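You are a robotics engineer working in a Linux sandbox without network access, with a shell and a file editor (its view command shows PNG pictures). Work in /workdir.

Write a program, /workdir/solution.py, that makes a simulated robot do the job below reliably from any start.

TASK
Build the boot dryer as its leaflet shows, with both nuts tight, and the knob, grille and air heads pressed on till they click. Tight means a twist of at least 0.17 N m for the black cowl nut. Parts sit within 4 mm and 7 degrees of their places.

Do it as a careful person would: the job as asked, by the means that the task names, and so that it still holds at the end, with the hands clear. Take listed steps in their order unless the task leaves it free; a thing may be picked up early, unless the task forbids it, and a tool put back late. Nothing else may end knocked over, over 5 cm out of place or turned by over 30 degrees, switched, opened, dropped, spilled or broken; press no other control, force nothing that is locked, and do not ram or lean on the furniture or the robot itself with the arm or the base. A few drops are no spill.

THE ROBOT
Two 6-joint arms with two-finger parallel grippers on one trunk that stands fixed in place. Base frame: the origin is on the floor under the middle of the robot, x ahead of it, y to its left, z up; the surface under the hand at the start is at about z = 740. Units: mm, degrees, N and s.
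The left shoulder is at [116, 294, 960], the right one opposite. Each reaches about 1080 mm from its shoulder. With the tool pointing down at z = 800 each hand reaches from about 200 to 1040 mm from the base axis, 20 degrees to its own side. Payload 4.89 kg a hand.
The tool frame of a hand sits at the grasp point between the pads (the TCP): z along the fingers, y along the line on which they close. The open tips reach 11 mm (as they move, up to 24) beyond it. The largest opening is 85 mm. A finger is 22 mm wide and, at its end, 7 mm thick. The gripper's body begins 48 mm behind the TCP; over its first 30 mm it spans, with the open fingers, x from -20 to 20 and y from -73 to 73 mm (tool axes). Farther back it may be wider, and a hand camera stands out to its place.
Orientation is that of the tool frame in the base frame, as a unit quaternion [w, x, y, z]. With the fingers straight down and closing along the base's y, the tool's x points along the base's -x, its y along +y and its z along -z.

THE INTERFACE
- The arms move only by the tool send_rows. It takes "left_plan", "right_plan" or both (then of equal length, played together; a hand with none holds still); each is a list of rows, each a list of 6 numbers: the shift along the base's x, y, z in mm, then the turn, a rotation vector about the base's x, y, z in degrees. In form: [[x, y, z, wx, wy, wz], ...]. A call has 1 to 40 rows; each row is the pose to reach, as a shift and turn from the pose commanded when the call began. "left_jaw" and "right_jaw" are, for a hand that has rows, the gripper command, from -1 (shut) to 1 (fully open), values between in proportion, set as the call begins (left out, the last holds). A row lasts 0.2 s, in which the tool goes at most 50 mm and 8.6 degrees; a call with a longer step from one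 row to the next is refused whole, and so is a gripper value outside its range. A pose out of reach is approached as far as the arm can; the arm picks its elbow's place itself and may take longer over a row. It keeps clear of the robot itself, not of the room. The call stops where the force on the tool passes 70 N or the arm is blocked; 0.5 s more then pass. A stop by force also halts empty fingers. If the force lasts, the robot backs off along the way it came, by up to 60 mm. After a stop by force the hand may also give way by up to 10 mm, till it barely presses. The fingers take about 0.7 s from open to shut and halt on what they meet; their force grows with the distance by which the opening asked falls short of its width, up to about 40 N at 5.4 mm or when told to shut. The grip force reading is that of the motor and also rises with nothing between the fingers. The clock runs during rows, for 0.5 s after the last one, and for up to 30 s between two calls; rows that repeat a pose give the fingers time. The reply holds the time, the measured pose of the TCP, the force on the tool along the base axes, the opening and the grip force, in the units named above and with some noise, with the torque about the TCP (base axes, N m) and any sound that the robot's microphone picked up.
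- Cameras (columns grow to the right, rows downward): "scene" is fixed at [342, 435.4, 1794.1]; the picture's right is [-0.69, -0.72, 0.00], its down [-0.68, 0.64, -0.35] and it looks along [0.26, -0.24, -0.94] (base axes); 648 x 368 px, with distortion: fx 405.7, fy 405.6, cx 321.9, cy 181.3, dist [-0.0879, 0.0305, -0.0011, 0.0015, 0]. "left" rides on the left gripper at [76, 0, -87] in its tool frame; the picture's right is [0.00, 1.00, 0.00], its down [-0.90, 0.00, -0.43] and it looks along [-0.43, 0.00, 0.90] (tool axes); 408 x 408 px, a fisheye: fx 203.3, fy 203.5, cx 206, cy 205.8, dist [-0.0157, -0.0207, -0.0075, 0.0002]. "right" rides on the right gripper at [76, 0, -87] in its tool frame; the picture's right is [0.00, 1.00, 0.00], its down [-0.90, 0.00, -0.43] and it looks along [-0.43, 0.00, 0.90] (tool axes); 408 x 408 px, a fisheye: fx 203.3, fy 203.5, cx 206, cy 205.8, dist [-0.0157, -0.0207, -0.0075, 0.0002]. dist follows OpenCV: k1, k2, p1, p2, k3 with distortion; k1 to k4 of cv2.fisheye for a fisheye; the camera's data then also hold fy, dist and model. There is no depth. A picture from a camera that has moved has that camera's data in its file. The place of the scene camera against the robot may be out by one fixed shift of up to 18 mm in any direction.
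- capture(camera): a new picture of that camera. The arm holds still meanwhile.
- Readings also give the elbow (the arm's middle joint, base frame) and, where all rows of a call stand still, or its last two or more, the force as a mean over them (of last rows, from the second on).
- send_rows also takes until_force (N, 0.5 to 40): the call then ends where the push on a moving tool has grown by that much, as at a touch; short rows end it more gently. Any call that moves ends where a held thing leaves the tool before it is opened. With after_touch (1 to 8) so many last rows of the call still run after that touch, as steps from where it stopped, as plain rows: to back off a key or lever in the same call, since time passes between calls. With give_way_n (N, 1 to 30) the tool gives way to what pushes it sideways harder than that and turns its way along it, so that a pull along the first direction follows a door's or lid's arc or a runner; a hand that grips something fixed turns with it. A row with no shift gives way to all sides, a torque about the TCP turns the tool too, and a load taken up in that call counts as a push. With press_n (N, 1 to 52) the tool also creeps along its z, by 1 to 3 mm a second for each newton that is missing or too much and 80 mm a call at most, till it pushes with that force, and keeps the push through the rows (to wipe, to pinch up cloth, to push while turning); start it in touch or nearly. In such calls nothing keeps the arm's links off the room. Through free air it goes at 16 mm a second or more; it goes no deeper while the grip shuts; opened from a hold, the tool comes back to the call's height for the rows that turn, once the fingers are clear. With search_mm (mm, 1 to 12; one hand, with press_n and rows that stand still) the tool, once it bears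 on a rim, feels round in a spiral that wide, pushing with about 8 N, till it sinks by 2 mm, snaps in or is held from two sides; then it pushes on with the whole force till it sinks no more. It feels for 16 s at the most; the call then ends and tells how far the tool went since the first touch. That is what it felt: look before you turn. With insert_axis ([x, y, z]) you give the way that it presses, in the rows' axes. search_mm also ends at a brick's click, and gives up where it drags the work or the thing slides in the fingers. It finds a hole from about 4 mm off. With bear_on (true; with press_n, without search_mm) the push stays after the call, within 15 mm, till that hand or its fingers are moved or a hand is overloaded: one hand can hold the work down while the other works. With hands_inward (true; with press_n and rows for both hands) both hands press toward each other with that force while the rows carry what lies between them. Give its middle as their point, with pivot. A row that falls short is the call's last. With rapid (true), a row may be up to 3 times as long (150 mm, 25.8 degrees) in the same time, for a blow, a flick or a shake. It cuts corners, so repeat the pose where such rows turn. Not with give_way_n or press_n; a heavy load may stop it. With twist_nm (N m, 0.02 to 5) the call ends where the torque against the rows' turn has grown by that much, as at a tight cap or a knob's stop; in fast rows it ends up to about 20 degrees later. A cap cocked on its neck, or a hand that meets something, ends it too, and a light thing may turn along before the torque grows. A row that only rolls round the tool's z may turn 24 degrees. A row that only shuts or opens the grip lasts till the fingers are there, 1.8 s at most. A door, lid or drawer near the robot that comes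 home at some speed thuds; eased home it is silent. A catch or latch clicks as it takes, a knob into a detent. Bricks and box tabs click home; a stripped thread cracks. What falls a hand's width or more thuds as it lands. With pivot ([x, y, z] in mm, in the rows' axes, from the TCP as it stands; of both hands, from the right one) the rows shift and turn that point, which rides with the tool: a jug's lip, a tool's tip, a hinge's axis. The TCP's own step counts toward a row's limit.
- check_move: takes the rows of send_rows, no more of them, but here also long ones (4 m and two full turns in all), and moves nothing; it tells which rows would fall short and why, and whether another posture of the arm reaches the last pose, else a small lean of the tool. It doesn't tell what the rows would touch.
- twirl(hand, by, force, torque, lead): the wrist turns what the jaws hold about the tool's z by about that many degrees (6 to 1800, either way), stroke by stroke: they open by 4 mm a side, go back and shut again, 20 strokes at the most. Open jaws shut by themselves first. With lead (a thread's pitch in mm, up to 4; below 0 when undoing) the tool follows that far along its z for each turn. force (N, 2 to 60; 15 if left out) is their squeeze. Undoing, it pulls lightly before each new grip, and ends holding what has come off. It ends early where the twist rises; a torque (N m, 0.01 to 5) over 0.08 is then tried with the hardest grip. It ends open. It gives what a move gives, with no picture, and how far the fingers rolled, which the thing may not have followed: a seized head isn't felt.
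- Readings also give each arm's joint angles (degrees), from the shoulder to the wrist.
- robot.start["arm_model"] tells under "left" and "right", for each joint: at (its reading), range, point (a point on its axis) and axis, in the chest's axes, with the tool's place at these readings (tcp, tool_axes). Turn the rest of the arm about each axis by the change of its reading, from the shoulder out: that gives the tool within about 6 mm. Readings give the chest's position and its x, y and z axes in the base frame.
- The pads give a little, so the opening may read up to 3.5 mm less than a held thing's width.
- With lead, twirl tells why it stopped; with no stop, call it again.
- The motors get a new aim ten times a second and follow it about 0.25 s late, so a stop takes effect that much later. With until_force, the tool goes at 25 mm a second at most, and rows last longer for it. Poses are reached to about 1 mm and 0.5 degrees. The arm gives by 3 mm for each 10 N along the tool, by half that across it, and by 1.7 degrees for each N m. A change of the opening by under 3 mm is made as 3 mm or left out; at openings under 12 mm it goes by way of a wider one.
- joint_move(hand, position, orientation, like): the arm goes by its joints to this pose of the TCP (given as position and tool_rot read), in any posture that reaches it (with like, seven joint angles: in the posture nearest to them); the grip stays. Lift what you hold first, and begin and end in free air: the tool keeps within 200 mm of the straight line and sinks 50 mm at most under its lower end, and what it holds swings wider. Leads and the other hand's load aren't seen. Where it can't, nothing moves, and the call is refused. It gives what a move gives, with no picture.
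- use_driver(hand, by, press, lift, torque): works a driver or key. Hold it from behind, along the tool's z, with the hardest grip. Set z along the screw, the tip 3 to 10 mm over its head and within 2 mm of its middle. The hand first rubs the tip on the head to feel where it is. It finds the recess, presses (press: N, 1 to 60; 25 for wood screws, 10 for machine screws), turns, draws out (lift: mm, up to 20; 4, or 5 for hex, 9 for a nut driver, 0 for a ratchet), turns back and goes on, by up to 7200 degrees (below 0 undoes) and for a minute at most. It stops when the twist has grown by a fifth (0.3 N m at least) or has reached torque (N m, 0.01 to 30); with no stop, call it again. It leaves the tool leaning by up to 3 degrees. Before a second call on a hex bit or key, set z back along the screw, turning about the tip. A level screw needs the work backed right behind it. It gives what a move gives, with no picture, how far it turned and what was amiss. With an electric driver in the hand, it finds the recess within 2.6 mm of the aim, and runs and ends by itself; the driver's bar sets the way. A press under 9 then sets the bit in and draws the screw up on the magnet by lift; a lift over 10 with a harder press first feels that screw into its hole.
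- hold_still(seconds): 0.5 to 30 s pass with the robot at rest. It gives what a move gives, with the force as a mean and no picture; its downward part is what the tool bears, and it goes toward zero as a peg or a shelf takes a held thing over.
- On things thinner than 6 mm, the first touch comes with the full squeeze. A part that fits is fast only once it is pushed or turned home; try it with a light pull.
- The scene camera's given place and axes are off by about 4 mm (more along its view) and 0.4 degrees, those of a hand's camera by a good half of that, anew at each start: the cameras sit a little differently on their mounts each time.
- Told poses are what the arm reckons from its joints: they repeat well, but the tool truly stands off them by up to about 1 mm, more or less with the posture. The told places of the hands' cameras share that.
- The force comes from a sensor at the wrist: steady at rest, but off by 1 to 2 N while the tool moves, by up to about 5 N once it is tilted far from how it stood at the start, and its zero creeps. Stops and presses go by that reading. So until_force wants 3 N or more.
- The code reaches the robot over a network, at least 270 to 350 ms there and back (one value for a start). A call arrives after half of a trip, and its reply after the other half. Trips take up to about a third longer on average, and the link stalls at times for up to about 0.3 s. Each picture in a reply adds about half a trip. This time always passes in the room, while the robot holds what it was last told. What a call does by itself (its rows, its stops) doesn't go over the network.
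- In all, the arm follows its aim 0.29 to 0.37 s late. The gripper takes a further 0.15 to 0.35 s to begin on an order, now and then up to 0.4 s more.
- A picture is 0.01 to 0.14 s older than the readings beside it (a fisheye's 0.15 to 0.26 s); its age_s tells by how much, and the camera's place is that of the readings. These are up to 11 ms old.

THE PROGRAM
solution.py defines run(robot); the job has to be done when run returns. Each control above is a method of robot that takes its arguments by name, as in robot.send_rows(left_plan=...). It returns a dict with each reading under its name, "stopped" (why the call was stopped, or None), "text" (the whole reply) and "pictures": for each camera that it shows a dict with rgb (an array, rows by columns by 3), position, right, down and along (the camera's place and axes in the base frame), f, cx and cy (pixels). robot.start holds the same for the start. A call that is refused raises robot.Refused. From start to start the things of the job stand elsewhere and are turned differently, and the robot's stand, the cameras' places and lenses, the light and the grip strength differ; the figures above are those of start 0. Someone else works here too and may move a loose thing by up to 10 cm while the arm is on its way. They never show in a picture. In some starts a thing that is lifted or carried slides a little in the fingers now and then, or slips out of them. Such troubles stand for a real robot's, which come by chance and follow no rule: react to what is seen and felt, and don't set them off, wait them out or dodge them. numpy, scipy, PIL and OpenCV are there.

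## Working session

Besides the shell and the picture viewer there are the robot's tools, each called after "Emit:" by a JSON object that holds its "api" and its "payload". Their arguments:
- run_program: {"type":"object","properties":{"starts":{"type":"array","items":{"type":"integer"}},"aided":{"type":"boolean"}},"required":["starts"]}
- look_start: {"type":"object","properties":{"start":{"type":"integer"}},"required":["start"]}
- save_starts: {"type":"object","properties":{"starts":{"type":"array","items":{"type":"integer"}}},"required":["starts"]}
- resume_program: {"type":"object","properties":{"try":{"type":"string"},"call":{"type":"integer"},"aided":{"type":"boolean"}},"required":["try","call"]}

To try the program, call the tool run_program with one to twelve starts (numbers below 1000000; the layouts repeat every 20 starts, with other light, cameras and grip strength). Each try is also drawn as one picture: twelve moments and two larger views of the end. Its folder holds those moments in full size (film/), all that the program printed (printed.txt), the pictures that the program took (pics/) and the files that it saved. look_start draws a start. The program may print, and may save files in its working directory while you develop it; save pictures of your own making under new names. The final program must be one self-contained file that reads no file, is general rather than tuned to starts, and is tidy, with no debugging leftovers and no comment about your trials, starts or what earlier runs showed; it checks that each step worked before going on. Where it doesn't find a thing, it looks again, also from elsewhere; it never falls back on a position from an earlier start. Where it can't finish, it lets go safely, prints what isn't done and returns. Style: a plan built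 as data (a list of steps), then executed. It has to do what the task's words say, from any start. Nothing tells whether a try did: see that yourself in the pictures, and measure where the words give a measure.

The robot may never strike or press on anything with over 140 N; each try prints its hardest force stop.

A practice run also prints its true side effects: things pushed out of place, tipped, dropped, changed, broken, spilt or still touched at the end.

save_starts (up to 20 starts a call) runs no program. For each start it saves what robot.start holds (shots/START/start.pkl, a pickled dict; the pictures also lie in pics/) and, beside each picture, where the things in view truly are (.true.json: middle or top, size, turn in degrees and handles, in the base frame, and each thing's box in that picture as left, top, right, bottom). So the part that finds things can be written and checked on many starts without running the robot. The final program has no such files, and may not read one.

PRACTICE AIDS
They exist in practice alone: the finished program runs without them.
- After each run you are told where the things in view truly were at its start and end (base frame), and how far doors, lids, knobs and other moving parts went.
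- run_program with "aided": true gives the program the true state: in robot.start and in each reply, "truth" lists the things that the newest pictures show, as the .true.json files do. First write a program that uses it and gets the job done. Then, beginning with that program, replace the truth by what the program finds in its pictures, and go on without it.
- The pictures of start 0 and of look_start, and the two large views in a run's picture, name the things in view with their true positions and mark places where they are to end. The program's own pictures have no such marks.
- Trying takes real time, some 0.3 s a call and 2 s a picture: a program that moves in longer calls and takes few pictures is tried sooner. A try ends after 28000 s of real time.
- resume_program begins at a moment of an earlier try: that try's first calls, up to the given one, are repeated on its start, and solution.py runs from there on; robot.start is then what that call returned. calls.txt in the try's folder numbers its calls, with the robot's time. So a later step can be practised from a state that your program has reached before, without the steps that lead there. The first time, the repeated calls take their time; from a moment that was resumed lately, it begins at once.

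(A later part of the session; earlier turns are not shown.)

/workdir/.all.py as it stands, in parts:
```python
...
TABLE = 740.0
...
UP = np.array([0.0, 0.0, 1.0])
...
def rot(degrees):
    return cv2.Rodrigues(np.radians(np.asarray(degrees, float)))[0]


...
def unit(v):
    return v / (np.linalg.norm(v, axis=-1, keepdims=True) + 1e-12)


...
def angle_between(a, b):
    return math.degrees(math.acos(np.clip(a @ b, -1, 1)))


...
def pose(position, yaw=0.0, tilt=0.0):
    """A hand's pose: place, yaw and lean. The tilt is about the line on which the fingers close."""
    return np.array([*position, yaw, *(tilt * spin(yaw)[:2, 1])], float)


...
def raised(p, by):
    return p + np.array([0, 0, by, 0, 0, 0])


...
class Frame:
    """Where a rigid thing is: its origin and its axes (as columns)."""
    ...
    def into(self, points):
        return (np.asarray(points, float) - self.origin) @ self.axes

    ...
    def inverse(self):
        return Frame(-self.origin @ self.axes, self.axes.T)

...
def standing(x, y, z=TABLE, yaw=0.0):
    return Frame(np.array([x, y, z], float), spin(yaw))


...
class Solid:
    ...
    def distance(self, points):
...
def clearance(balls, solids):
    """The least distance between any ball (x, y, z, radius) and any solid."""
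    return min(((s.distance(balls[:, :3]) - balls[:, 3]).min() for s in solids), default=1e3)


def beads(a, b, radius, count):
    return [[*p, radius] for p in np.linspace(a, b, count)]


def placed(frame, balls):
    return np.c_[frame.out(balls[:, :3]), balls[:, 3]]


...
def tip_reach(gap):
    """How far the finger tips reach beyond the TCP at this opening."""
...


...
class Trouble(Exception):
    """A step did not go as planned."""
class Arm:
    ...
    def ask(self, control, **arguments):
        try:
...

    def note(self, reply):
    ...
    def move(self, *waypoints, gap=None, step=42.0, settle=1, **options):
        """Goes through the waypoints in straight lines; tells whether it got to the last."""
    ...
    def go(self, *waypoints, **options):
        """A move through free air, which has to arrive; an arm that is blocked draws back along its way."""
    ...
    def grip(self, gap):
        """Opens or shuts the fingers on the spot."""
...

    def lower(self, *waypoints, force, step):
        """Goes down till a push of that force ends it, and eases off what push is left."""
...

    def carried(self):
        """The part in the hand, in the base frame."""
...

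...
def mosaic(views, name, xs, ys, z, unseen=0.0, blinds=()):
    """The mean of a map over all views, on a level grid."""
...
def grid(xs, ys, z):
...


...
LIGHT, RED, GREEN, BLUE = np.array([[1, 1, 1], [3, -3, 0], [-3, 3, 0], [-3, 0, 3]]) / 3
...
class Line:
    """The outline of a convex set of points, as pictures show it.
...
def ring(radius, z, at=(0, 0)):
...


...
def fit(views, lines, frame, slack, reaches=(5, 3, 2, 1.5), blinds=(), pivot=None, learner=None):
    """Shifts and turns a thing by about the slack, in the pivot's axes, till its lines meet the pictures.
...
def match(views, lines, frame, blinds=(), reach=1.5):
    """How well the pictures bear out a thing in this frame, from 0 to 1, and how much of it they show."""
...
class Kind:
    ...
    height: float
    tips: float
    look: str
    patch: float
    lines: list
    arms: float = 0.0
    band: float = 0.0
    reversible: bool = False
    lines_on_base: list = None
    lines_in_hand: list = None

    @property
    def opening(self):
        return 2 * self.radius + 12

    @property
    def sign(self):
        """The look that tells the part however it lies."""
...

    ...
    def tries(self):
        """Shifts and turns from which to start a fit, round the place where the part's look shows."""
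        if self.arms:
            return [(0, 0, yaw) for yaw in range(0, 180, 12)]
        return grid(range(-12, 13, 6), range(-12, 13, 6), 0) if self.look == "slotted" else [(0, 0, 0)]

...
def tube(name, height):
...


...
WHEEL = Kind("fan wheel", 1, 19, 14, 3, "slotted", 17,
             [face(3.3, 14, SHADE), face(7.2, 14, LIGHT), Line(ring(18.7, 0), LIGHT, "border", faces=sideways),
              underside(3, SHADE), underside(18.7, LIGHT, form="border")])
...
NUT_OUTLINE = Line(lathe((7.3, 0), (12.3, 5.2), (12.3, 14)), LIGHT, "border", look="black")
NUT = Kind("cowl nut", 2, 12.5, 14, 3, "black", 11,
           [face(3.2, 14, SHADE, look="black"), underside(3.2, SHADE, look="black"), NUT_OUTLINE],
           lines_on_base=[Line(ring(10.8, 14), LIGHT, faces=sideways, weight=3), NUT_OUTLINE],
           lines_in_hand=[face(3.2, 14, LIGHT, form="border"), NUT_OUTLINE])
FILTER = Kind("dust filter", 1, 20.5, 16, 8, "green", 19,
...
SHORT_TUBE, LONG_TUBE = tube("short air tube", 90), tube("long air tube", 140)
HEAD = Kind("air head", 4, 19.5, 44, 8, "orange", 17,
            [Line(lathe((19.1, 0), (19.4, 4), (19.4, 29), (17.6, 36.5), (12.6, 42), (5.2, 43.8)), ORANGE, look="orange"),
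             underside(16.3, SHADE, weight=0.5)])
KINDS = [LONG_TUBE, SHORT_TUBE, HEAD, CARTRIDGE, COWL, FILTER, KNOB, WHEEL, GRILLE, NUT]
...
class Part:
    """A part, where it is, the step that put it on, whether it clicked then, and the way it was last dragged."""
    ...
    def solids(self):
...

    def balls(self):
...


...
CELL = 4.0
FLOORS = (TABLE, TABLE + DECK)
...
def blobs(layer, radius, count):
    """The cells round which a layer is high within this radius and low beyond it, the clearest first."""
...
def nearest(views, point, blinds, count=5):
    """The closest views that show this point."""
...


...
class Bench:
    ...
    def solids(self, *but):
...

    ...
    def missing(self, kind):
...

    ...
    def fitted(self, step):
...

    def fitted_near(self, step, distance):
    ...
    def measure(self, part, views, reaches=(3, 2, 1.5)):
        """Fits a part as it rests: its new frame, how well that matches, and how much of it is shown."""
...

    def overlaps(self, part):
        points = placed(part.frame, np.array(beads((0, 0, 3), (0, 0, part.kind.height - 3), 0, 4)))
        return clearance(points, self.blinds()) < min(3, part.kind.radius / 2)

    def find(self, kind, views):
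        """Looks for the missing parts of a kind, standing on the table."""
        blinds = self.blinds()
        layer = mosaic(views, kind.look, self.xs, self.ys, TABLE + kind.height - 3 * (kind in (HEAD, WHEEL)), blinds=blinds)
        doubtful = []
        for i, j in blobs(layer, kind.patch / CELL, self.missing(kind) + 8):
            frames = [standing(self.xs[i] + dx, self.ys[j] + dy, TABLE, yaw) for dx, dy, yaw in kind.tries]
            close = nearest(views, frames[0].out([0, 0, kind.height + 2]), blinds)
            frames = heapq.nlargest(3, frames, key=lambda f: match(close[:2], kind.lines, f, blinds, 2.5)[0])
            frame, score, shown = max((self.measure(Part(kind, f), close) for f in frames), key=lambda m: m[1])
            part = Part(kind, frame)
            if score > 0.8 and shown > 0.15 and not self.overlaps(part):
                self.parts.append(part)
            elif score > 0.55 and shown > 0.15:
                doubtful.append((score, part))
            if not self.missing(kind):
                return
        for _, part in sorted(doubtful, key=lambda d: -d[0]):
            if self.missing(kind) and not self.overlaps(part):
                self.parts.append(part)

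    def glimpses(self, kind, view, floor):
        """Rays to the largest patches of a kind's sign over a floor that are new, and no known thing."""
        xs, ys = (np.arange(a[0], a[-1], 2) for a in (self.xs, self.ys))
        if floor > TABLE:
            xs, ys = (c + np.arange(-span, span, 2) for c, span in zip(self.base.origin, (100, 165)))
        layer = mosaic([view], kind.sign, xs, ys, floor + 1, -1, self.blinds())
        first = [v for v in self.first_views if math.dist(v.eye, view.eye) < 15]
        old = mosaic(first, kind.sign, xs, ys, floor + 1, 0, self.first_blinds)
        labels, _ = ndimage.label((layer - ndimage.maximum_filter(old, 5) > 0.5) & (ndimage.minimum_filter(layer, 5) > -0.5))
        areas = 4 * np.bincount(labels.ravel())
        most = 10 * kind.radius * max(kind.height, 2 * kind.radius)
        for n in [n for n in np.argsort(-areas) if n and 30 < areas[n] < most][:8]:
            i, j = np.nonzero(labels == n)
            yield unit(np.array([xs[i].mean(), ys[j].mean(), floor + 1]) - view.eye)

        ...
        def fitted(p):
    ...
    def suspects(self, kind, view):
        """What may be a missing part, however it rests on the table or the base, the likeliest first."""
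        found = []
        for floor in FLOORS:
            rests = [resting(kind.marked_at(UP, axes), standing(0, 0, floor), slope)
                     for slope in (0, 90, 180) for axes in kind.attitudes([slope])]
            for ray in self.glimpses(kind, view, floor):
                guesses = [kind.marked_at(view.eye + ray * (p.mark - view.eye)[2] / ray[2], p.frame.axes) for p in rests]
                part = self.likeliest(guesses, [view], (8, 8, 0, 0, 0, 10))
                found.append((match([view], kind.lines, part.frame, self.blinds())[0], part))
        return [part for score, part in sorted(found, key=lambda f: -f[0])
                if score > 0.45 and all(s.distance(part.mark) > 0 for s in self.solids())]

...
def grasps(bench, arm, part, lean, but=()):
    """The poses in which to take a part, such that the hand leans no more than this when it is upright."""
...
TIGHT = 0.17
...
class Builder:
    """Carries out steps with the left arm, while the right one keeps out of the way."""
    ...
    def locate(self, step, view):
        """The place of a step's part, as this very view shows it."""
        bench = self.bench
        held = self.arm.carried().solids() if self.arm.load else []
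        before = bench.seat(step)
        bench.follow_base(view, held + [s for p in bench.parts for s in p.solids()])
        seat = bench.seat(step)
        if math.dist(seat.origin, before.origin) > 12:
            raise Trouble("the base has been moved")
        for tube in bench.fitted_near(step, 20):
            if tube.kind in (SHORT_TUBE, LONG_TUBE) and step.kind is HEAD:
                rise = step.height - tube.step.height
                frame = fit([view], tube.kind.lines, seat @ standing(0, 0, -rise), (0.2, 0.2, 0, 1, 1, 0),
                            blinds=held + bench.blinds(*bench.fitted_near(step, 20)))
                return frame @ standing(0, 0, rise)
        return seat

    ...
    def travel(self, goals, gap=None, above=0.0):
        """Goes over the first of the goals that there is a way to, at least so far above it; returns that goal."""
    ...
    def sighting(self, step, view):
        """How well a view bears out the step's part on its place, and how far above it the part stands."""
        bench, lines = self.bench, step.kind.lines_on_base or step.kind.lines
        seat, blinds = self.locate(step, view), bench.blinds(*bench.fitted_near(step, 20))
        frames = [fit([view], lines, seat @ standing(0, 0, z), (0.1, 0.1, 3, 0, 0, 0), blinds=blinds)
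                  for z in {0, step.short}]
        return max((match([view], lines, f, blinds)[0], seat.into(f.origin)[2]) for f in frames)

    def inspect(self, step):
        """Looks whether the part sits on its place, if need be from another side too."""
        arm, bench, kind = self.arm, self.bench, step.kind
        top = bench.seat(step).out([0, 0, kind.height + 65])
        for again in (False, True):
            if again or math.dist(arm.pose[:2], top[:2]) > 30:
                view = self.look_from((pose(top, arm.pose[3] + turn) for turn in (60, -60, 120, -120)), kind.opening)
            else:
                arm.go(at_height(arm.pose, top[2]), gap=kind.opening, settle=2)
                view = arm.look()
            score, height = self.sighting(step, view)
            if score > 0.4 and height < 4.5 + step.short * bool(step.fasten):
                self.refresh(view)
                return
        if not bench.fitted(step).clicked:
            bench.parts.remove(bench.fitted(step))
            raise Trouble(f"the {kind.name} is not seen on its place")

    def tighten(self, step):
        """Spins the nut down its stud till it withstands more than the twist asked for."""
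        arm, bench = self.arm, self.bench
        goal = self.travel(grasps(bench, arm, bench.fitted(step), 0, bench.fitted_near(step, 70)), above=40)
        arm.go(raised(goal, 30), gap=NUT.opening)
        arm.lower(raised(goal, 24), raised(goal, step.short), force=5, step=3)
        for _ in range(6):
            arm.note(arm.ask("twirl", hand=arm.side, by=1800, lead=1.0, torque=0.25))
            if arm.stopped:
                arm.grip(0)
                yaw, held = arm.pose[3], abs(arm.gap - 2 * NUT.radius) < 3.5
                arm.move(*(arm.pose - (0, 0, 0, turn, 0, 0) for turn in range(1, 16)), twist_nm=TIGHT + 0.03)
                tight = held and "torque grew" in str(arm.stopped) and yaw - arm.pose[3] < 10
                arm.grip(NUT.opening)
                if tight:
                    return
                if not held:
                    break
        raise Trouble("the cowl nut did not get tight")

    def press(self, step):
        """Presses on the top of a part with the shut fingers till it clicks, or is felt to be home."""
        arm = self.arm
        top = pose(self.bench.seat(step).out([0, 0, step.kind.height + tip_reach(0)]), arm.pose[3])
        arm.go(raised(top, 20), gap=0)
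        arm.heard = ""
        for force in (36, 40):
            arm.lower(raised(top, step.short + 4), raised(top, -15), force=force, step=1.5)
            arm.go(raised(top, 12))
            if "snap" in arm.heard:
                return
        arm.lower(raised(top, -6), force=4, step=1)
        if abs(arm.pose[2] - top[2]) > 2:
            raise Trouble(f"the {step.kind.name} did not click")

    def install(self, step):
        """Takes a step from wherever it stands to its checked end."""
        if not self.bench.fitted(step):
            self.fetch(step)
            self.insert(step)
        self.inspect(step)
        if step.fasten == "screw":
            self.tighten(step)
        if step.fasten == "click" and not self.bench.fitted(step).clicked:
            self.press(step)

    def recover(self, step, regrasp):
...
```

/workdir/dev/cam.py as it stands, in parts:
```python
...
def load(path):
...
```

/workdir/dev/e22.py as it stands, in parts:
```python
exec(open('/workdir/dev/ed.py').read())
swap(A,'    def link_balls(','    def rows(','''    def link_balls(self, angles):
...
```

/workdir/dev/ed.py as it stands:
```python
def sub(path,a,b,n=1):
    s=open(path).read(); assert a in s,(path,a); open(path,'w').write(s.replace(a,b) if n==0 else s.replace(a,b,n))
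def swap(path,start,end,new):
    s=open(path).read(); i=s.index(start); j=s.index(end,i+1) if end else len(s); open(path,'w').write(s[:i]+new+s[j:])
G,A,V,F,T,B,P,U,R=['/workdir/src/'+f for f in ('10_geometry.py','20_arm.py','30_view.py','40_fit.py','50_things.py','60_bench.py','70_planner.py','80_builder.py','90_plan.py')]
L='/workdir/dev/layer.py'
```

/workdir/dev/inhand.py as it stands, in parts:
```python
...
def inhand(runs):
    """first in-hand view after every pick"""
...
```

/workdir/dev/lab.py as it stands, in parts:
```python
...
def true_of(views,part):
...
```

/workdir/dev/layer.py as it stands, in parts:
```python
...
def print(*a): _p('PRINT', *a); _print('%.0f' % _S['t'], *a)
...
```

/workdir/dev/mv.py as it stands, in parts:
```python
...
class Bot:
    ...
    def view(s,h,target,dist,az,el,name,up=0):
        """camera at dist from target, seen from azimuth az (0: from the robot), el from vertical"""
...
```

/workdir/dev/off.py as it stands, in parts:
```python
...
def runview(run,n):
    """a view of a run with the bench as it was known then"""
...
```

```bash
cd /workdir && rm -rf src_old4 && cp -r src src_old4 && cd dev && cat > e23.py <<'E'
exec(open('/workdir/dev/ed.py').read())
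swap(B,'    def overlaps(self, part):','    def glimpses(','''    def overlaps(self, part):
        """Whether a part in this place would reach into something else."""
        core = placed(part.frame, np.array(beads((0, 0, 3), (0, 0, part.kind.height - 3), 0, 4)))
        return clearance(core, self.blinds()) < min(3, part.kind.radius / 2) or clearance(part.balls(), self.walls) < -12

    def upright(self, kind, views):
        """Yields what may be parts of a kind that stand on the table, each after its match."""
        blinds, top = self.blinds(), TABLE + kind.height - 3 * (kind in (HEAD, WHEEL))
        layer = mosaic(views, kind.look, self.xs, self.ys, top, blinds=blinds)
        for i, j in blobs(layer, kind.patch / CELL, self.missing(kind) + 8):
            close = nearest(views, np.array([self.xs[i], self.ys[j], top + 5]), blinds)
            frames = [standing(self.xs[i] + dx, self.ys[j] + dy, TABLE, yaw) for dx, dy, yaw in kind.tries]
            frames = heapq.nlargest(3, frames, key=lambda f: match(close[:2], kind.lines, f, blinds, 2.5)[0])
            frame, score, shown = max((self.measure(Part(kind, f), close) for f in frames), key=lambda m: m[1])
            if score > 0.55 and shown > 0.15:
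                yield score, Part(kind, frame)

    def find(self, kind, views):
        """Adds the missing parts of a kind that stand on the table, the doubtful ones last."""
        doubtful = []
        for score, part in self.upright(kind, views):
            if score > 0.8 and not self.overlaps(part):
                self.parts.append(part)
            else:
                doubtful.append((score, part))
            if not self.missing(kind):
                return
        for _, part in sorted(doubtful, key=lambda d: -d[0]):
            if self.missing(kind) and not self.overlaps(part):
                self.parts.append(part)

''')
sub(B,'''        found = []
        for floor in FLOORS:
            rests''','''        found = list(self.upright(kind, [view]))
        for floor in FLOORS:
            rests''')
sub(B,'''                if score > 0.45 and all(s.distance(part.mark) > 0 for s in self.solids())]''',
'''                if score > 0.45 and all(s.distance(part.mark) > 0 for s in self.solids() + self.walls)]''')
sub(T,'grid(range(-12, 13, 6), range(-12, 13, 6), 0)','grid(range(-24, 25, 6), range(-24, 25, 6), 0)')
sub(T,'''    lines_on_base: list = None
''','')
sub(T,'''           lines_on_base=[Line(ring(10.8, 14), LIGHT, faces=sideways, weight=3), NUT_OUTLINE],
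''','')
sub(U,'step.kind.lines_on_base or step.kind.lines','step.kind.lines')
sub(U,'if tube.kind in (SHORT_TUBE, LONG_TUBE) and step.kind is HEAD:','if held and tube.kind in (SHORT_TUBE, LONG_TUBE):')
sub(U,'if score > 0.4 and height','if score > 0.33 and height')
swap(U,'    def tighten(self, step):','    def press(','''    def feel_nut(self, step):
        """Shuts the fingers on the nut; if they meet none, its stud counts as bare again."""
        self.arm.grip(0)
        if abs(self.arm.gap - 2 * NUT.radius) > 3.5:
            self.bench.parts.remove(self.bench.fitted(step))
            raise Trouble("the cowl nut is not on its stud")

    def tighten(self, step):
        """Spins the nut down its stud till it withstands more than the twist asked for."""
        arm, bench = self.arm, self.bench
        goal = self.travel(grasps(bench, arm, bench.fitted(step), 0, bench.fitted_near(step, 70)), above=40)
        arm.go(raised(goal, 30), gap=NUT.opening)
        arm.lower(raised(goal, 24), raised(goal, step.short), force=5, step=3)
        self.feel_nut(step)
        for _ in range(6):
            arm.note(arm.ask("twirl", hand=arm.side, by=1800, lead=1.0, torque=0.25))
            if arm.stopped:
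                self.feel_nut(step)
                yaw = arm.pose[3]
                arm.move(*(arm.pose - (0, 0, 0, turn, 0, 0) for turn in range(1, 16)), twist_nm=TIGHT + 0.03)
                tight = "torque grew" in str(arm.stopped) and yaw - arm.pose[3] < 10
                arm.grip(NUT.opening)
                if tight:
                    return
        raise Trouble("the cowl nut did not get tight")

''')
sub(U,'''        self.inspect(step)
        if step.fasten == "screw":
            self.tighten(step)
''','''        if step.fasten == "screw":
            self.tighten(step)
        else:
            self.inspect(step)
''')
E
python e23.py; grep -A14 "STEP 3" ../runs/023_start144/log.txt | head -40 | cut -c1-260; grep -h "twirl" ../runs/023*/log.txt | sed 's/  */ /g' | cut -c1-220 | head -20
```

```text
   140 #80 STEP 3 cowl nut
   153 #87      until_f=5 z 766.5 F [-0.5, -0.4, 0.2] Mz 0.0 gap 36.5 | None | None 
   153 #87     lower err [ 0.6 -0.9] -> [ 0.2 -0.2  0.1]
   155 #88   pick True cowl nut [692.6 -55.7 747. ] tilt 0 hand [692.7 -56.  766.8  89.9   0.2  -0.2] gap 24.3 true [ 0.4 -0.3  0. ] t1
   159 #91   load v23 slid [-0.2  0.1  0.2] turn [-0.   0.4  0. ] m 0.61 true [-0.1 -0.6  0.6] t1
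   159 #91   locate v23 [ 0.2 -0.1  0. ] tilt 0.0 m 0.94/0.51
   166 #94      until_f=6 z 833.9 F [-0.1, -0.6, 0.6] Mz 0.02 gap 24.3 | stopped in row 9 (left hand): touch | None 
   166 #94     lower err [ 0.4 -0. ] -> [0.3 0.2 3.2]
   169 #97   locate v24 [-0.3  0.2  0. ] tilt 0.0 m 0.94/0.50
   169 #97   inspect v24 cowl nut score 0.33 h 4.5 true [ 0.9 -0.7  5.3] t0
   177 #102   locate v25 [-0.4 -0.5  0. ] tilt 0.0 m 0.96/0.71
   177 #102   inspect v25 cowl nut score 0.63 h 5.0 true [ 1.3 -0.1  5.3] t0
   185 #106      until_f=5 z 834.7 F [-0.9, 0.1, 0.3] Mz 0.02 gap 36.5 | None | None 
   185 #106     lower err [-0.8 -0.1] -> [0.6 0.4 0.6]
   253 #107     twirl hand=left by=1800 lead=1.0 torque=0.25 z 832.0 F [-0.2, 0.0, -0.1] Mz -0.01 gap 37.6 | None | None {'fingers rolled': 1210.0, 'strokes': 7}
 456 #202 twirl hand=left by=1800 lead=1.0 torque=0.25 z 830.3 F [-0.3, -0.3, 0.1] Mz -0.01 gap 37.2 | None | None {'fingers rolled': 1200.0, 'strokes': 7}
 520 #203 twirl hand=left by=1800 lead=1.0 torque=0.25 z 828.3 F [-0.2, 0.2, -0.4] Mz -0.01 gap 37.2 | None | None {'fingers rolled': 900.0, 'strokes': 6}
 544 #204 twirl hand=left by=1800 lead=1.0 torque=0.25 z 828.5 F [-0.1, -0.6, -0.2] Mz 0.0 gap 36.4 | the twist at the wrist rose to the torque asked for | None {'fingers rolled': 82.0, 'strokes': 3}
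 648 #229 twirl hand=left by=1800 lead=1.0 torque=0.25 z 831.0 F [-0.3, -0.4, -0.3] Mz 0.0 gap 37.2 | None | None {'fingers rolled': 980.0, 'strokes': 6}
 712 #230 twirl hand=left by=1800 lead=1.0 torque=0.25 z 828.7 F [0.3, -0.3, 0.1] Mz -0.01 gap 37.2 | None | None {'fingers rolled': 900.0, 'strokes': 6}
 749 #231 twirl hand=left by=1800 lead=1.0 torque=0.25 z 826.8 F [-0.4, -0.1, 0.0] Mz -0.02 gap 37.2 | the twist at the wrist rose to the torque asked for | None {'fingers rolled': 280.0, 'strokes': 4}
 246 #106 twirl hand=left by=1800 lead=1.0 torque=0.25 z 829.9 F [-0.2, -0.1, 1.3] Mz 0.0 gap 37.7 | None | None {'fingers rolled': 1160.0, 'strokes': 7}
 310 #107 twirl hand=left by=1800 lead=1.0 torque=0.25 z 828.2 F [-0.6, -0.8, 0.9] Mz 0.01 gap 37.7 | None | None {'fingers rolled': 900.0, 'strokes': 6}
 335 #108 twirl hand=left by=1800 lead=1.0 torque=0.25 z 827.8 F [-0.1, -0.5, 0.5] Mz 0.01 gap 37.7 | the twist at the wrist rose to the torque asked for | None {'fingers rolled': 105.0, 'strokes': 3}
 443 #133 twirl hand=left by=1800 lead=1.0 torque=0.25 z 830.7 F [-0.6, -0.7, 1.1] Mz 0.0 gap 37.2 | None | None {'fingers rolled': 990.0, 'strokes': 7}
 508 #134 twirl hand=left by=1800 lead=1.0 torque=0.25 z 828.8 F [-0.8, -0.6, 1.0] Mz 0.0 gap 37.2 | None | None {'fingers rolled': 910.0, 'strokes': 6}
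 545 #135 twirl hand=left by=1800 lead=1.0 torque=0.25 z 828.7 F [-0.5, -0.3, 0.8] Mz 0.01 gap 36.5 | the twist at the wrist rose to the torque asked for | None {'fingers rolled': 254.0, 'strokes': 4}
 253 #107 twirl hand=left by=1800 lead=1.0 torque=0.25 z 832.0 F [-0.2, 0.0, -0.1] Mz -0.01 gap 37.6 | None | None {'fingers rolled': 1210.0, 'strokes': 7}
 319 #108 twirl hand=left by=1800 lead=1.0 torque=0.25 z 830.1 F [0.0, -0.3, 0.1] Mz -0.01 gap 37.6 | None | None {'fingers rolled': 910.0, 'strokes': 6}
 343 #109 twirl hand=left by=1800 lead=1.0 torque=0.25 z 830.3 F [-0.1, -0.2, -0.3] Mz -0.01 gap 37.6 | the twist at the wrist rose to the torque asked for | None {'fingers rolled': 38.0, 'strokes': 2}
 458 #136 twirl hand=left by=1800 lead=1.0 torque=0.25 z 831.3 F [0.1, -0.3, -0.4] Mz 0.0 gap 38.0 | None | None {'fingers rolled': 1080.0, 'strokes': 7}
 523 #137 twirl hand=left by=1800 lead=1.0 torque=0.25 z 830.1 F [0.1, 0.0, 0.1] Mz 0.01 gap 38.0 | None | None {'fingers rolled': 900.0, 'strokes': 6}
 559 #138 twirl hand=left by=1800 lead=1.0 torque=0.25 z 829.7 F [-0.1, -0.1, -0.4] Mz 0.01 gap 37.6 | the twist at the wrist rose to the torque asked for | None {'fingers rolled': 186.0, 'strokes': 4}
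 247 #103 twirl hand=left by=1800 lead=1.0 torque=0.25 z 831.4 F [-0.6, -0.3, 0.0] Mz -0.01 gap 37.4 | None | None {'fingers rolled': 1150.0, 'strokes': 7}
 314 #104 twirl hand=left by=1800 lead=1.0 torque=0.25 z 830.5 F [-0.8, 0.0, -0.3] Mz 0.0 gap 37.1 | None | None {'fingers rolled': 900.0, 'strokes': 6}
```

```bash
cd /workdir/dev && python - <<'E'
exec(open('/workdir/dev/ed.py').read())
sub(U,'''> 3.5:
            self.bench.parts.remove(self.bench.fitted(step))
''','''> 3.5:
            self.arm.grip(NUT.opening)
            self.bench.parts.remove(self.bench.fitted(step))
''')
E
cat > t72.py <<'E'
exec(open('/workdir/dev/lab.py').read())
# in-hand evaluation with synthetic slides
class B: pass
def data():
    out=[]
    for run,n in pickle.load(open('/workdir/dev/inhand.pkl','rb')):
        try: v=runview(run,n)
        except Exception: continue
        p0=v.arm.carried()
        if p0.frame.tilt>10: continue
        t=true_of([v],p0)
        e0=np.array(t['centre'])-p0.middle if t and math.dist(t['centre'],p0.middle)<40 else None
        tt=None if e0 is None else min(t['tilt'],180-t['tilt'])
        slid=e0 is not None and (abs(e0[2])>3 or abs(tt-p0.frame.tilt)>2.5)
        out.append((run,n,v,slid,e0,tt))
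    return out
def evaluate(f,D,every=1,verbose=True):
    rng=np.random.default_rng(0); R={}; odd=[]; t0=time.time()
    for q,(run,n,v,slid,e0,tt) in enumerate(D):
        a=v.arm; L0=a.load.frame; p0=a.carried(); kind=p0.kind; s=B(); s.arm=a; lean=np.hypot(*a.pose[4:]); r=rng.random(3)
        pads=Frame(v.tool.out([0,0,tip_reach(a.gap)-8]),v.tool.axes)
        cases={'none':p0.frame}
        if not slid and q%every==0:
            if lean>10 or 1: cases['slide']=Frame(p0.frame.origin+UP*(3+r[0]*(min(kind.height-5,20)-3)),p0.frame.axes)
            cases['turn']=pads@Frame(np.zeros(3),rot([0,(4+8*r[1])*np.sign(r[2]-.5),0]))@pads.inverse()@p0.frame
        for c,fr in cases.items():
            a.load.frame=v.tool.inverse()@fr; f(s,v); p=a.carried()
            # error of the true foot once the believed part is stood upright
            d=p.frame.into(p0.frame.origin); e=(math.hypot(*d[:2]),d[2],angle_between(p.axis,p0.axis))
            if slid:
                odd.append(f"SLID {run} {n} {kind.name} lean {lean:.0f} moved {(p.middle-p0.middle).round(1)} turn {e[2]:.1f} | true {e0.round(1)} tilt {tt}")
            else:
                R.setdefault((c,kind.name),[]).append(e)
                if c=='none' and (e[0]>1.5 or e[2]>2.5 or abs(e[1])>3.5): odd.append(f"     {run} {n} {kind.name} lean {lean:.0f} err {np.round(e,1)}")
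        a.load.frame=L0
    for k in KINDS:
        row='%-16s'%k.name
        for c in ('none','slide','turn'):
            x=np.abs(R.get((c,k.name),[[0,0,0]])); row+=' | %s n%3d xy %.1f/%.1f >1.2:%3.0f%% z %.1f/%4.1f t %.1f/%4.1f'%(c[0],len(x),np.median(x[:,0]),x[:,0].max(),100*(x[:,0]>1.2).mean(),np.median(x[:,1]),x[:,1].max(),np.median(x[:,2]),x[:,2].max())
        print(row)
    if verbose: print('\n'.join(sorted(odd)))
    print('time',round(time.time()-t0))
if __name__=='__main__':
    evaluate(Builder.measure_load,data(),3)
E
OMP_NUM_THREADS=1 python t72.py
```

```text
Still running in the background as job /tmp/bash_jobs.1000/6e6a054b2971 (pid 8365).
```

```bash
cat /tmp/bash_jobs.1000/6e6a054b2971/stdout /tmp/bash_jobs.1000/6e6a054b2971/stderr; top -bn1 | head -12; free -m
```

```text
top - 22:33:16 up  8:48,  0 users,  load average: 3.36, 3.01, 2.05
Tasks: 82 total, 4 running, 78 sleep, 0 d-sleep, 0 stopped, 0 zombie
%Cpu(s):  0.0 us, 79.7 sy,  0.0 ni,  8.7 id, 11.6 wa,  0.0 hi,  0.0 si,  0.0 st 
MiB Mem :   3984.7 total,     84.1 free,   3900.6 used,     49.0 buff/cache     
MiB Swap:      0.0 total,      0.0 free,      0.0 used.     84.1 avail Mem 

  PID USER      PR  NI    VIRT    RES    SHR S  %CPU  %MEM     TIME+ COMMAND
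   52 root      20   0       0      0      0 R 100.0   0.0  13:09.69 kswapd0
 8369 agent     20   0 4294304   3.7g     36 R  67.7  94.8   5:45.77 python3.13
  437 root      20   0   24300  14372   1304 R  16.9   0.4   3:40.58 python3.13
 8437 agent     20   0    8484   3288   1032 R   8.5   0.1   0:00.55 top
    1 root      10 -10   65988  14012  10128 S   4.2   0.3   2:23.40 process_a+
               total        used        free      shared  buff/cache   available
Mem:            3984        3899          84          13          47          84
Swap:              0           0           0
```

```bash
kill -- -$(cat /tmp/bash_jobs.1000/6e6a054b2971/pid); sleep 3; cd /workdir/dev && sed -i 's/        out.append((run,n,v,slid,e0,tt))/        yield run,n,v,slid,e0,tt/; /^    out=\[\]$/d; /^    return out$/d' t72.py && OMP_NUM_THREADS=1 timeout 500 python t72.py
```

```text
long air tube    | n n 41 xy 0.5/6.7 >1.2:  7% z 1.4/ 3.2 t 0.3/ 3.6 | s n 14 xy 0.8/1.7 >1.2: 14% z 2.8/10.9 t 0.4/ 1.4 | t n 14 xy 0.7/13.4 >1.2: 36% z 1.5/ 2.9 t 0.4/ 5.8
short air tube   | n n 54 xy 0.4/2.5 >1.2:  4% z 1.4/ 2.9 t 0.4/ 1.6 | s n 16 xy 0.5/1.7 >1.2:  6% z 2.0/13.5 t 0.6/ 1.0 | t n 16 xy 0.7/2.6 >1.2: 19% z 1.3/ 2.6 t 0.6/ 3.2
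air head         | n n133 xy 0.5/2.1 >1.2:  2% z 1.0/ 1.9 t 0.7/ 5.6 | s n 46 xy 0.6/1.2 >1.2:  0% z 1.0/20.0 t 0.8/ 2.1 | t n 46 xy 0.6/3.7 >1.2: 13% z 0.8/ 4.4 t 4.8/ 9.7
cedar cartridge  | n n116 xy 0.3/7.1 >1.2:  3% z 0.5/ 1.8 t 0.4/11.6 | s n 41 xy 0.4/1.9 >1.2:  7% z 0.9/16.4 t 0.5/ 4.9 | t n 41 xy 0.5/5.5 >1.2: 20% z 0.6/ 1.7 t 1.1/ 8.5
fan cowl         | n n 29 xy 0.6/1.3 >1.2:  3% z 0.7/ 1.5 t 0.3/ 1.6 | s n 10 xy 0.6/1.3 >1.2: 10% z 0.5/ 1.6 t 0.3/ 1.3 | t n 10 xy 0.5/1.6 >1.2: 10% z 0.5/ 1.5 t 1.1/ 2.7
dust filter      | n n 29 xy 0.7/1.5 >1.2:  3% z 0.4/ 2.1 t 0.3/ 1.0 | s n  8 xy 0.4/1.6 >1.2: 25% z 0.9/10.6 t 0.6/ 2.0 | t n  8 xy 1.4/1.7 >1.2: 50% z 1.0/ 2.0 t 5.9/ 7.4
heat knob        | n n 39 xy 0.4/1.9 >1.2:  3% z 0.4/ 2.9 t 0.1/ 1.4 | s n 13 xy 1.4/2.1 >1.2: 62% z 2.0/ 2.9 t 0.9/ 1.6 | t n 13 xy 1.7/2.4 >1.2: 77% z 0.6/ 1.6 t 7.9/11.4
fan wheel        | n n 32 xy 0.5/1.7 >1.2:  3% z 0.9/ 1.4 t 0.7/ 6.3 | s n 12 xy 1.2/2.2 >1.2: 42% z 1.7/ 3.2 t 0.4/10.6 | t n 12 xy 0.9/2.3 >1.2: 17% z 0.4/ 1.9 t 3.8/ 8.4
fan grille       | n n 26 xy 0.8/1.8 >1.2:  8% z 1.7/ 2.7 t 1.1/ 1.9 | s n  8 xy 0.8/1.4 >1.2: 12% z 2.0/ 2.6 t 1.1/ 1.9 | t n  8 xy 0.5/1.0 >1.2:  0% z 1.3/ 2.1 t 1.0/ 1.7
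cowl nut         | n n 66 xy 0.3/3.4 >1.2:  3% z 0.3/ 1.7 t 0.2/12.1 | s n 23 xy 0.6/1.4 >1.2: 13% z 1.9/ 6.8 t 0.3/ 1.2 | t n 23 xy 1.1/4.5 >1.2: 35% z 0.4/ 2.2 t 5.4/22.3
     015_start112 17 heat knob lean 0 err [1.9 2.9 1.4]
     015_start116 36 fan grille lean 0 err [ 1.8 -1.9  0. ]
     018_start125 359 air head lean 45 err [2.1 0.7 5.6]
     019_start123 111 cedar cartridge lean 45 err [ 1.6 -0.2  1. ]
     019_start123 169 short air tube lean 45 err [ 2.5 -2.6  1.6]
     019_start131 139 cedar cartridge lean 45 err [ 7.1 -1.8 11.6]
     023_start144 15 fan wheel lean 0 err [1.7 0.  6.3]
     023_start147 164 cowl nut lean 0 err [ 3.4 -1.6 12.1]
     023_start147 77 cowl nut lean 0 err [ 3.2 -1.2 12.1]
     023_start148 67 long air tube lean 15 err [ 6.7 -3.   3.6]
     023_start150 80 short air tube lean 45 err [1.7 0.4 0.8]
SLID 015_start101 54 cedar cartridge lean 0 moved [ 0.  0. -0.] turn 0.0 | true [-2.   1.3 -0.7] tilt 7
SLID 017_start101 216 air head lean 0 moved [ 0.8  0.4 -3.3] turn 0.2 | true [ 0.9  0.9 -5.9] tilt 1
SLID 017_start117 133 air head lean 45 moved [-0.4  0.3  0.2] turn 5.1 | true [ 0.1 -0.   2.2] tilt 4
SLID 017_start117 30 heat knob lean 3 moved [-0.6  0.  -0.8] turn 0.3 | true [-1.7 -0.3 -1.6] tilt 3
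SLID 017_start117 39 heat knob lean 2 moved [-0.4  1.2 -0.4] turn 0.6 | true [ 0.1  0.  -2.9] tilt 3
SLID 017_start119 62 short air tube lean 23 moved [-0.1  0.3  0.4] turn 1.3 | true [ 0.1 -0.1 -8.6] tilt 3
SLID 017_start119 71 long air tube lean 0 moved [  0.4   0.9 -15.3] turn 0.9 | true [  0.3   0.5 -19.3] tilt 1
SLID 018_start125 119 cedar cartridge lean 30 moved [0.7 1.3 0.6] turn 0.3 | true [0.2 0.2 3.3] tilt 1
SLID 019_start126 205 cedar cartridge lean 37 moved [-0.   0.2  0.5] turn 0.3 | true [-1.7 -0.5  1.6] tilt 3
SLID 019_start134 41 fan wheel lean 52 moved [-0.5 -0.9 -0.1] turn 0.3 | true [ 0.  -0.1  2.8] tilt 4
SLID 023_start140 30 heat knob lean 0 moved [-0.1 -0.1 -0.4] turn 0.1 | true [ 0.6 -1.2  0. ] tilt 4
SLID 023_start141 51 cedar cartridge lean 0 moved [0. 0. 0.] turn 0.0 | true [-2.6  0.1  0.6] tilt 9
time 100
```

```bash
cd /workdir/dev && cat > t73.py <<'E'
__name__='x'; exec(open('/workdir/dev/t72.py').read())
def make(s0=0.1,margin=0.12,foot=2,sm=0.06,sides=True):
    for k in (SHORT_TUBE,LONG_TUBE):
        k.lines_in_hand=(k.lines if sides else k.lines[:-1])+([Line(ring(14.9,0),LIGHT,'border',faces=sideways,weight=foot)] if foot else [])
    def f(self,view):
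        arm, kind = self.arm, self.arm.load.kind
        lines, known = kind.lines_in_hand or kind.lines, arm.carried().frame
        pads = Frame(view.tool.out([0, 0, tip_reach(arm.gap) - 8]), view.tool.axes)
        level = Frame(pads.origin, lean_axes(pads))
        aslant = angle_between(unit(view.eye - pads.origin), UP) > 20
        def tried(frame, drop, turn, doubt):
            frame = Frame(frame.origin-drop*UP, frame.axes)
            frame = pads @ Frame(np.zeros(3), rot([0,turn,0])) @ pads.inverse() @ frame
            frame = fit([view], lines, frame, (s0, s0, 2 if aslant else s0, 0, 2 if turn else 0, 3 * bool(kind.arms)), (4, 3, 2, 1.5), pivot=level)
            return match([view], lines, frame)[0] - doubt, frame
        best = max([(0.45, known)] + [tried(known, drop, 0, sm*bool(drop)) for drop in range(0, min(kind.height, 25) if aslant else 1, 4)], key=lambda t: t[0])
        best = max([best] + [tried(best[1], 0, turn, margin) for turn in (-11, -7, -3, 3, 7, 11)], key=lambda t: t[0])
        arm.load.frame = view.tool.inverse() @ best[1]
    return f
def lean_axes(pads):
    y=unit(pads.axes[:,1]*(1,1,0)); return np.c_[np.cross(y,UP),y,UP]
kw=eval(sys.argv[1]); print(kw)
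evaluate(make(**kw),data(),3)
E
(OMP_NUM_THREADS=1 timeout 500 python t73.py "dict()" > o1.txt &  OMP_NUM_THREADS=1 timeout 500 python t73.py "dict(s0=0.2,foot=1,sides=False)" > o2.txt; wait); cat o1.txt o2.txt
```

```text
Traceback (most recent call last):
  File "/workdir/dev/t73.py", line 1, in <module>
    __name__='x'; exec(open('/workdir/dev/t72.py').read())
                  ~~~~^^^^^^^^^^^^^^^^^^^^^^^^^^^^^^^^^^^^
  File "<string>", line 1, in <module>
  File "<string>", line 1, in <module>
  File "<string>", line 4, in <module>
  File "/workdir/.all.py", line 809, in <module>
    @dataclass(eq=False)
     ~~~~~~~~~^^^^^^^^^^
AttributeError: 'NoneType' object has no attribute '__dict__'. Did you mean: '__dir__'?
Traceback (most recent call last):
  File "/workdir/dev/t73.py", line 1, in <module>
    __name__='x'; exec(open('/workdir/dev/t72.py').read())
                  ~~~~^^^^^^^^^^^^^^^^^^^^^^^^^^^^^^^^^^^^
  File "<string>", line 1, in <module>
  File "<string>", line 1, in <module>
  File "<string>", line 4, in <module>
  File "/workdir/.all.py", line 809, in <module>
    @dataclass(eq=False)
     ~~~~~~~~~^^^^^^^^^^
AttributeError: 'NoneType' object has no attribute '__dict__'. Did you mean: '__dir__'?
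```

```bash
cd /workdir/dev && sed -i "s/^if __name__=='__main__':/if sys.argv[0].endswith('t72.py'):/" t72.py && sed -i "s/^__name__='x'; //" t73.py && (OMP_NUM_THREADS=1 timeout 500 python t73.py "dict()" > o1.txt &  OMP_NUM_THREADS=1 timeout 500 python t73.py "dict(s0=0.2,foot=1,sides=False)" > o2.txt; wait); cat o1.txt o2.txt
```

```text
{}
long air tube    | n n 41 xy 0.0/0.1 >1.2:  0% z 0.6/ 1.6 t 0.0/ 0.0 | s n 14 xy 0.0/3.1 >1.2:  7% z 0.9/10.3 t 0.0/ 1.5 | t n 14 xy 0.2/2.8 >1.2: 14% z 0.3/ 2.4 t 0.1/ 1.4
short air tube   | n n 54 xy 0.0/2.0 >1.2:  4% z 0.7/ 2.0 t 0.0/ 2.2 | s n 16 xy 0.0/1.6 >1.2:  6% z 0.5/13.5 t 0.0/ 1.2 | t n 16 xy 0.3/11.5 >1.2: 25% z 0.5/ 7.9 t 0.2/11.5
air head         | n n133 xy 0.0/2.3 >1.2:  2% z 0.9/ 2.8 t 0.0/ 6.2 | s n 46 xy 0.0/0.9 >1.2:  0% z 1.1/20.0 t 0.0/ 3.2 | t n 46 xy 0.5/3.0 >1.2: 20% z 0.7/ 1.9 t 2.1/ 9.9
cedar cartridge  | n n116 xy 0.0/0.1 >1.2:  0% z 0.5/ 2.7 t 0.0/ 0.0 | s n 41 xy 0.0/2.1 >1.2:  2% z 0.8/19.9 t 0.0/ 2.7 | t n 41 xy 0.6/8.2 >1.2: 41% z 1.0/23.9 t 0.8/10.5
fan cowl         | n n 29 xy 0.1/1.5 >1.2:  3% z 0.6/ 1.9 t 0.0/ 3.8 | s n 10 xy 0.1/0.1 >1.2:  0% z 0.5/19.5 t 0.0/ 0.0 | t n 10 xy 0.1/2.3 >1.2: 10% z 0.4/ 1.5 t 0.8/ 6.1
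dust filter      | n n 29 xy 0.0/2.6 >1.2:  7% z 0.2/ 1.5 t 0.0/10.9 | s n  8 xy 0.0/1.7 >1.2: 12% z 0.8/10.6 t 0.0/ 5.1 | t n  8 xy 1.8/2.8 >1.2: 88% z 2.2/ 2.7 t 5.9/ 8.5
heat knob        | n n 39 xy 0.0/1.7 >1.2:  3% z 0.3/ 1.4 t 0.0/ 5.8 | s n 13 xy 0.0/1.6 >1.2: 15% z 0.4/ 1.3 t 0.0/ 7.3 | t n 13 xy 1.8/2.9 >1.2: 85% z 0.9/ 1.6 t 7.9/11.8
fan wheel        | n n 32 xy 0.0/0.0 >1.2:  0% z 0.5/ 1.4 t 0.0/ 0.0 | s n 12 xy 0.0/0.0 >1.2:  0% z 0.8/ 1.3 t 0.0/ 0.0 | t n 12 xy 1.2/2.2 >1.2: 50% z 0.4/ 1.9 t 5.9/10.7
fan grille       | n n 26 xy 0.1/0.1 >1.2:  0% z 1.1/ 2.1 t 0.0/ 0.0 | s n  8 xy 0.1/0.1 >1.2:  0% z 1.1/ 2.1 t 0.0/ 0.0 | t n  8 xy 0.3/0.4 >1.2:  0% z 1.1/ 2.0 t 0.9/ 1.3
cowl nut         | n n 66 xy 0.0/0.0 >1.2:  0% z 0.7/ 3.2 t 0.0/ 0.0 | s n 23 xy 0.0/2.7 >1.2:  9% z 1.6/ 8.0 t 0.0/11.0 | t n 23 xy 1.2/3.1 >1.2: 48% z 0.7/ 2.5 t 5.2/11.6
     015_start115 19 fan cowl lean 0 err [ 1.5 -1.5  3.8]
     017_start101 108 air head lean 0 err [ 1.  -0.3  3.4]
     017_start101 135 air head lean 1 err [ 1.  -0.5  3.5]
     017_start117 53 heat knob lean 31 err [ 1.7 -0.1  5.8]
     017_start119 96 air head lean 15 err [1.4 1.9 4.3]
     018_start125 236 short air tube lean 53 err [ 2.  -0.3  2.2]
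     018_start125 73 dust filter lean 0 err [ 2.6  1.4 10.9]
     019_start123 227 air head lean 45 err [2.3 0.1 6.2]
     023_start144 32 dust filter lean 30 err [2.  0.1 5.7]
     023_start150 80 short air tube lean 45 err [ 1.6 -0.1  1.2]
SLID 015_start101 54 cedar cartridge lean 0 moved [ 0.  0. -0.] turn 0.0 | true [-2.   1.3 -0.7] tilt 7
SLID 017_start101 216 air head lean 0 moved [ 0.   0.  -4.2] turn 0.0 | true [ 0.9  0.9 -5.9] tilt 1
SLID 017_start117 133 air head lean 45 moved [-0. -0.  0.] turn 0.0 | true [ 0.1 -0.   2.2] tilt 4
SLID 017_start117 30 heat knob lean 3 moved [-0.   0.  -1.7] turn 0.0 | true [-1.7 -0.3 -1.6] tilt 3
SLID 017_start117 39 heat knob lean 2 moved [-0.1  0.4  0.8] turn 7.8 | true [ 0.1  0.  -2.9] tilt 3
SLID 017_start119 62 short air tube lean 23 moved [-0.  0.  0.] turn 0.0 | true [ 0.1 -0.1 -8.6] tilt 3
SLID 017_start119 71 long air tube lean 0 moved [  0.   -0.  -19.3] turn 0.0 | true [  0.3   0.5 -19.3] tilt 1
SLID 018_start125 119 cedar cartridge lean 30 moved [ 2.   3.4 -0.8] turn 9.4 | true [0.2 0.2 3.3] tilt 1
SLID 019_start126 205 cedar cartridge lean 37 moved [0. 0. 0.] turn 0.0 | true [-1.7 -0.5  1.6] tilt 3
SLID 019_start134 41 fan wheel lean 52 moved [-0.5 -1.8  0.5] turn 11.0 | true [ 0.  -0.1  2.8] tilt 4
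SLID 023_start140 30 heat knob lean 0 moved [-0.  -0.  -0.5] turn 0.0 | true [ 0.6 -1.2  0. ] tilt 4
SLID 023_start141 51 cedar cartridge lean 0 moved [0. 0. 0.] turn 0.0 | true [-2.6  0.1  0.6] tilt 9
time 124
{'s0': 0.2, 'foot': 1, 'sides': False}
long air tube    | n n 41 xy 0.1/0.2 >1.2:  0% z 0.6/ 1.6 t 0.0/ 0.0 | s n 14 xy 0.1/8.2 >1.2:  7% z 1.0/10.3 t 0.0/ 3.8 | t n 14 xy 0.7/24.9 >1.2: 43% z 0.7/ 4.1 t 0.4/11.8
short air tube   | n n 54 xy 0.1/2.1 >1.2:  4% z 0.5/ 1.9 t 0.0/ 2.3 | s n 16 xy 0.1/1.9 >1.2: 12% z 0.4/13.5 t 0.0/ 1.4 | t n 16 xy 0.4/11.5 >1.2: 25% z 0.7/ 8.1 t 0.3/11.5
air head         | n n133 xy 0.1/2.0 >1.2:  2% z 0.9/ 2.6 t 0.0/ 5.6 | s n 46 xy 0.1/1.2 >1.2:  2% z 1.1/20.0 t 0.0/ 3.7 | t n 46 xy 0.5/3.0 >1.2: 20% z 0.7/ 1.7 t 2.1/ 9.9
cedar cartridge  | n n116 xy 0.1/0.2 >1.2:  0% z 0.5/ 2.6 t 0.0/ 0.0 | s n 41 xy 0.1/1.3 >1.2:  2% z 0.7/19.9 t 0.0/ 1.6 | t n 41 xy 0.6/7.9 >1.2: 37% z 1.0/23.9 t 0.7/10.2
fan cowl         | n n 29 xy 0.2/1.4 >1.2:  3% z 0.6/ 1.8 t 0.0/ 2.6 | s n 10 xy 0.3/1.4 >1.2: 10% z 0.4/ 1.4 t 0.0/ 2.6 | t n 10 xy 0.4/1.0 >1.2:  0% z 0.5/ 1.2 t 0.6/ 1.3
dust filter      | n n 29 xy 0.1/2.6 >1.2: 14% z 0.3/ 3.0 t 0.0/10.8 | s n  8 xy 0.1/2.5 >1.2: 25% z 1.5/10.6 t 0.0/10.8 | t n  8 xy 1.8/2.8 >1.2: 88% z 2.2/ 2.7 t 5.9/ 8.5
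heat knob        | n n 39 xy 0.1/1.4 >1.2:  3% z 0.3/ 1.4 t 0.0/ 4.1 | s n 13 xy 0.1/1.7 >1.2: 15% z 0.4/ 1.5 t 0.0/ 7.2 | t n 13 xy 1.8/2.9 >1.2: 85% z 0.9/ 1.6 t 7.9/11.8
fan wheel        | n n 32 xy 0.1/0.2 >1.2:  0% z 0.5/ 1.3 t 0.0/ 0.0 | s n 12 xy 0.1/0.6 >1.2:  0% z 0.9/ 1.5 t 0.0/ 2.7 | t n 12 xy 1.2/2.1 >1.2: 50% z 0.4/ 1.9 t 5.9/10.7
fan grille       | n n 26 xy 0.2/0.6 >1.2:  0% z 1.2/ 2.1 t 0.0/ 0.0 | s n  8 xy 0.3/0.4 >1.2:  0% z 1.2/ 2.1 t 0.0/ 0.0 | t n  8 xy 0.4/0.6 >1.2:  0% z 1.2/ 2.1 t 1.0/ 1.3
cowl nut         | n n 66 xy 0.0/0.2 >1.2:  0% z 0.6/ 3.0 t 0.0/ 0.0 | s n 23 xy 0.1/2.0 >1.2:  9% z 1.7/ 8.1 t 0.0/ 8.4 | t n 23 xy 1.2/3.1 >1.2: 52% z 0.7/ 2.4 t 5.2/11.6
     015_start111 86 air head lean 15 err [1.2 0.5 3.7]
     017_start101 108 air head lean 0 err [ 1.1 -0.4  3.4]
     017_start101 135 air head lean 1 err [ 1.  -0.5  3.4]
     017_start101 84 air head lean 0 err [ 0.9 -0.8  3. ]
     017_start101 90 air head lean 0 err [ 1.1 -0.3  3.3]
     017_start117 53 heat knob lean 31 err [ 1.4 -0.1  4.1]
     017_start119 96 air head lean 15 err [1.2 1.7 3.3]
     018_start125 236 short air tube lean 53 err [ 2.1 -0.2  2.3]
     018_start125 73 dust filter lean 0 err [ 2.6  1.5 10.8]
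     019_start123 227 air head lean 45 err [2.  0.1 5.6]
     019_start123 57 dust filter lean 0 err [ 2.5  3.  10.8]
     023_start140 69 dust filter lean 15 err [ 1.7 -2.1  5.2]
     023_start144 19 fan cowl lean 0 err [ 1.4 -1.2  2.6]
     023_start144 32 dust filter lean 30 err [1.7 0.  4.4]
     023_start150 80 short air tube lean 45 err [1.8 0.  1.4]
SLID 015_start101 54 cedar cartridge lean 0 moved [ 0.  0. -0.] turn 0.0 | true [-2.   1.3 -0.7] tilt 7
SLID 017_start101 216 air head lean 0 moved [ 0.2  0.  -4.1] turn 0.0 | true [ 0.9  0.9 -5.9] tilt 1
SLID 017_start117 133 air head lean 45 moved [-0.2  0.1 -0. ] turn 5.4 | true [ 0.1 -0.   2.2] tilt 4
SLID 017_start117 30 heat knob lean 3 moved [-0.1  0.  -1.6] turn 0.0 | true [-1.7 -0.3 -1.6] tilt 3
SLID 017_start117 39 heat knob lean 2 moved [-0.3  0.6  0.2] turn 11.3 | true [ 0.1  0.  -2.9] tilt 3
SLID 017_start119 62 short air tube lean 23 moved [0.5 2.4 0.1] turn 4.8 | true [ 0.1 -0.1 -8.6] tilt 3
SLID 017_start119 71 long air tube lean 0 moved [  1.9   5.9 -16.7] turn 5.2 | true [  0.3   0.5 -19.3] tilt 1
SLID 018_start125 119 cedar cartridge lean 30 moved [ 2.   3.5 -0.8] turn 9.4 | true [0.2 0.2 3.3] tilt 1
SLID 019_start126 205 cedar cartridge lean 37 moved [0. 0. 0.] turn 0.0 | true [-1.7 -0.5  1.6] tilt 3
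SLID 019_start134 41 fan wheel lean 52 moved [-0.7 -1.8  0.6] turn 11.1 | true [ 0.  -0.1  2.8] tilt 4
SLID 023_start140 30 heat knob lean 0 moved [-0.1 -0.  -0.4] turn 0.0 | true [ 0.6 -1.2  0. ] tilt 4
SLID 023_start141 51 cedar cartridge lean 0 moved [0. 0. 0.] turn 0.0 | true [-2.6  0.1  0.6] tilt 9
time 114
```

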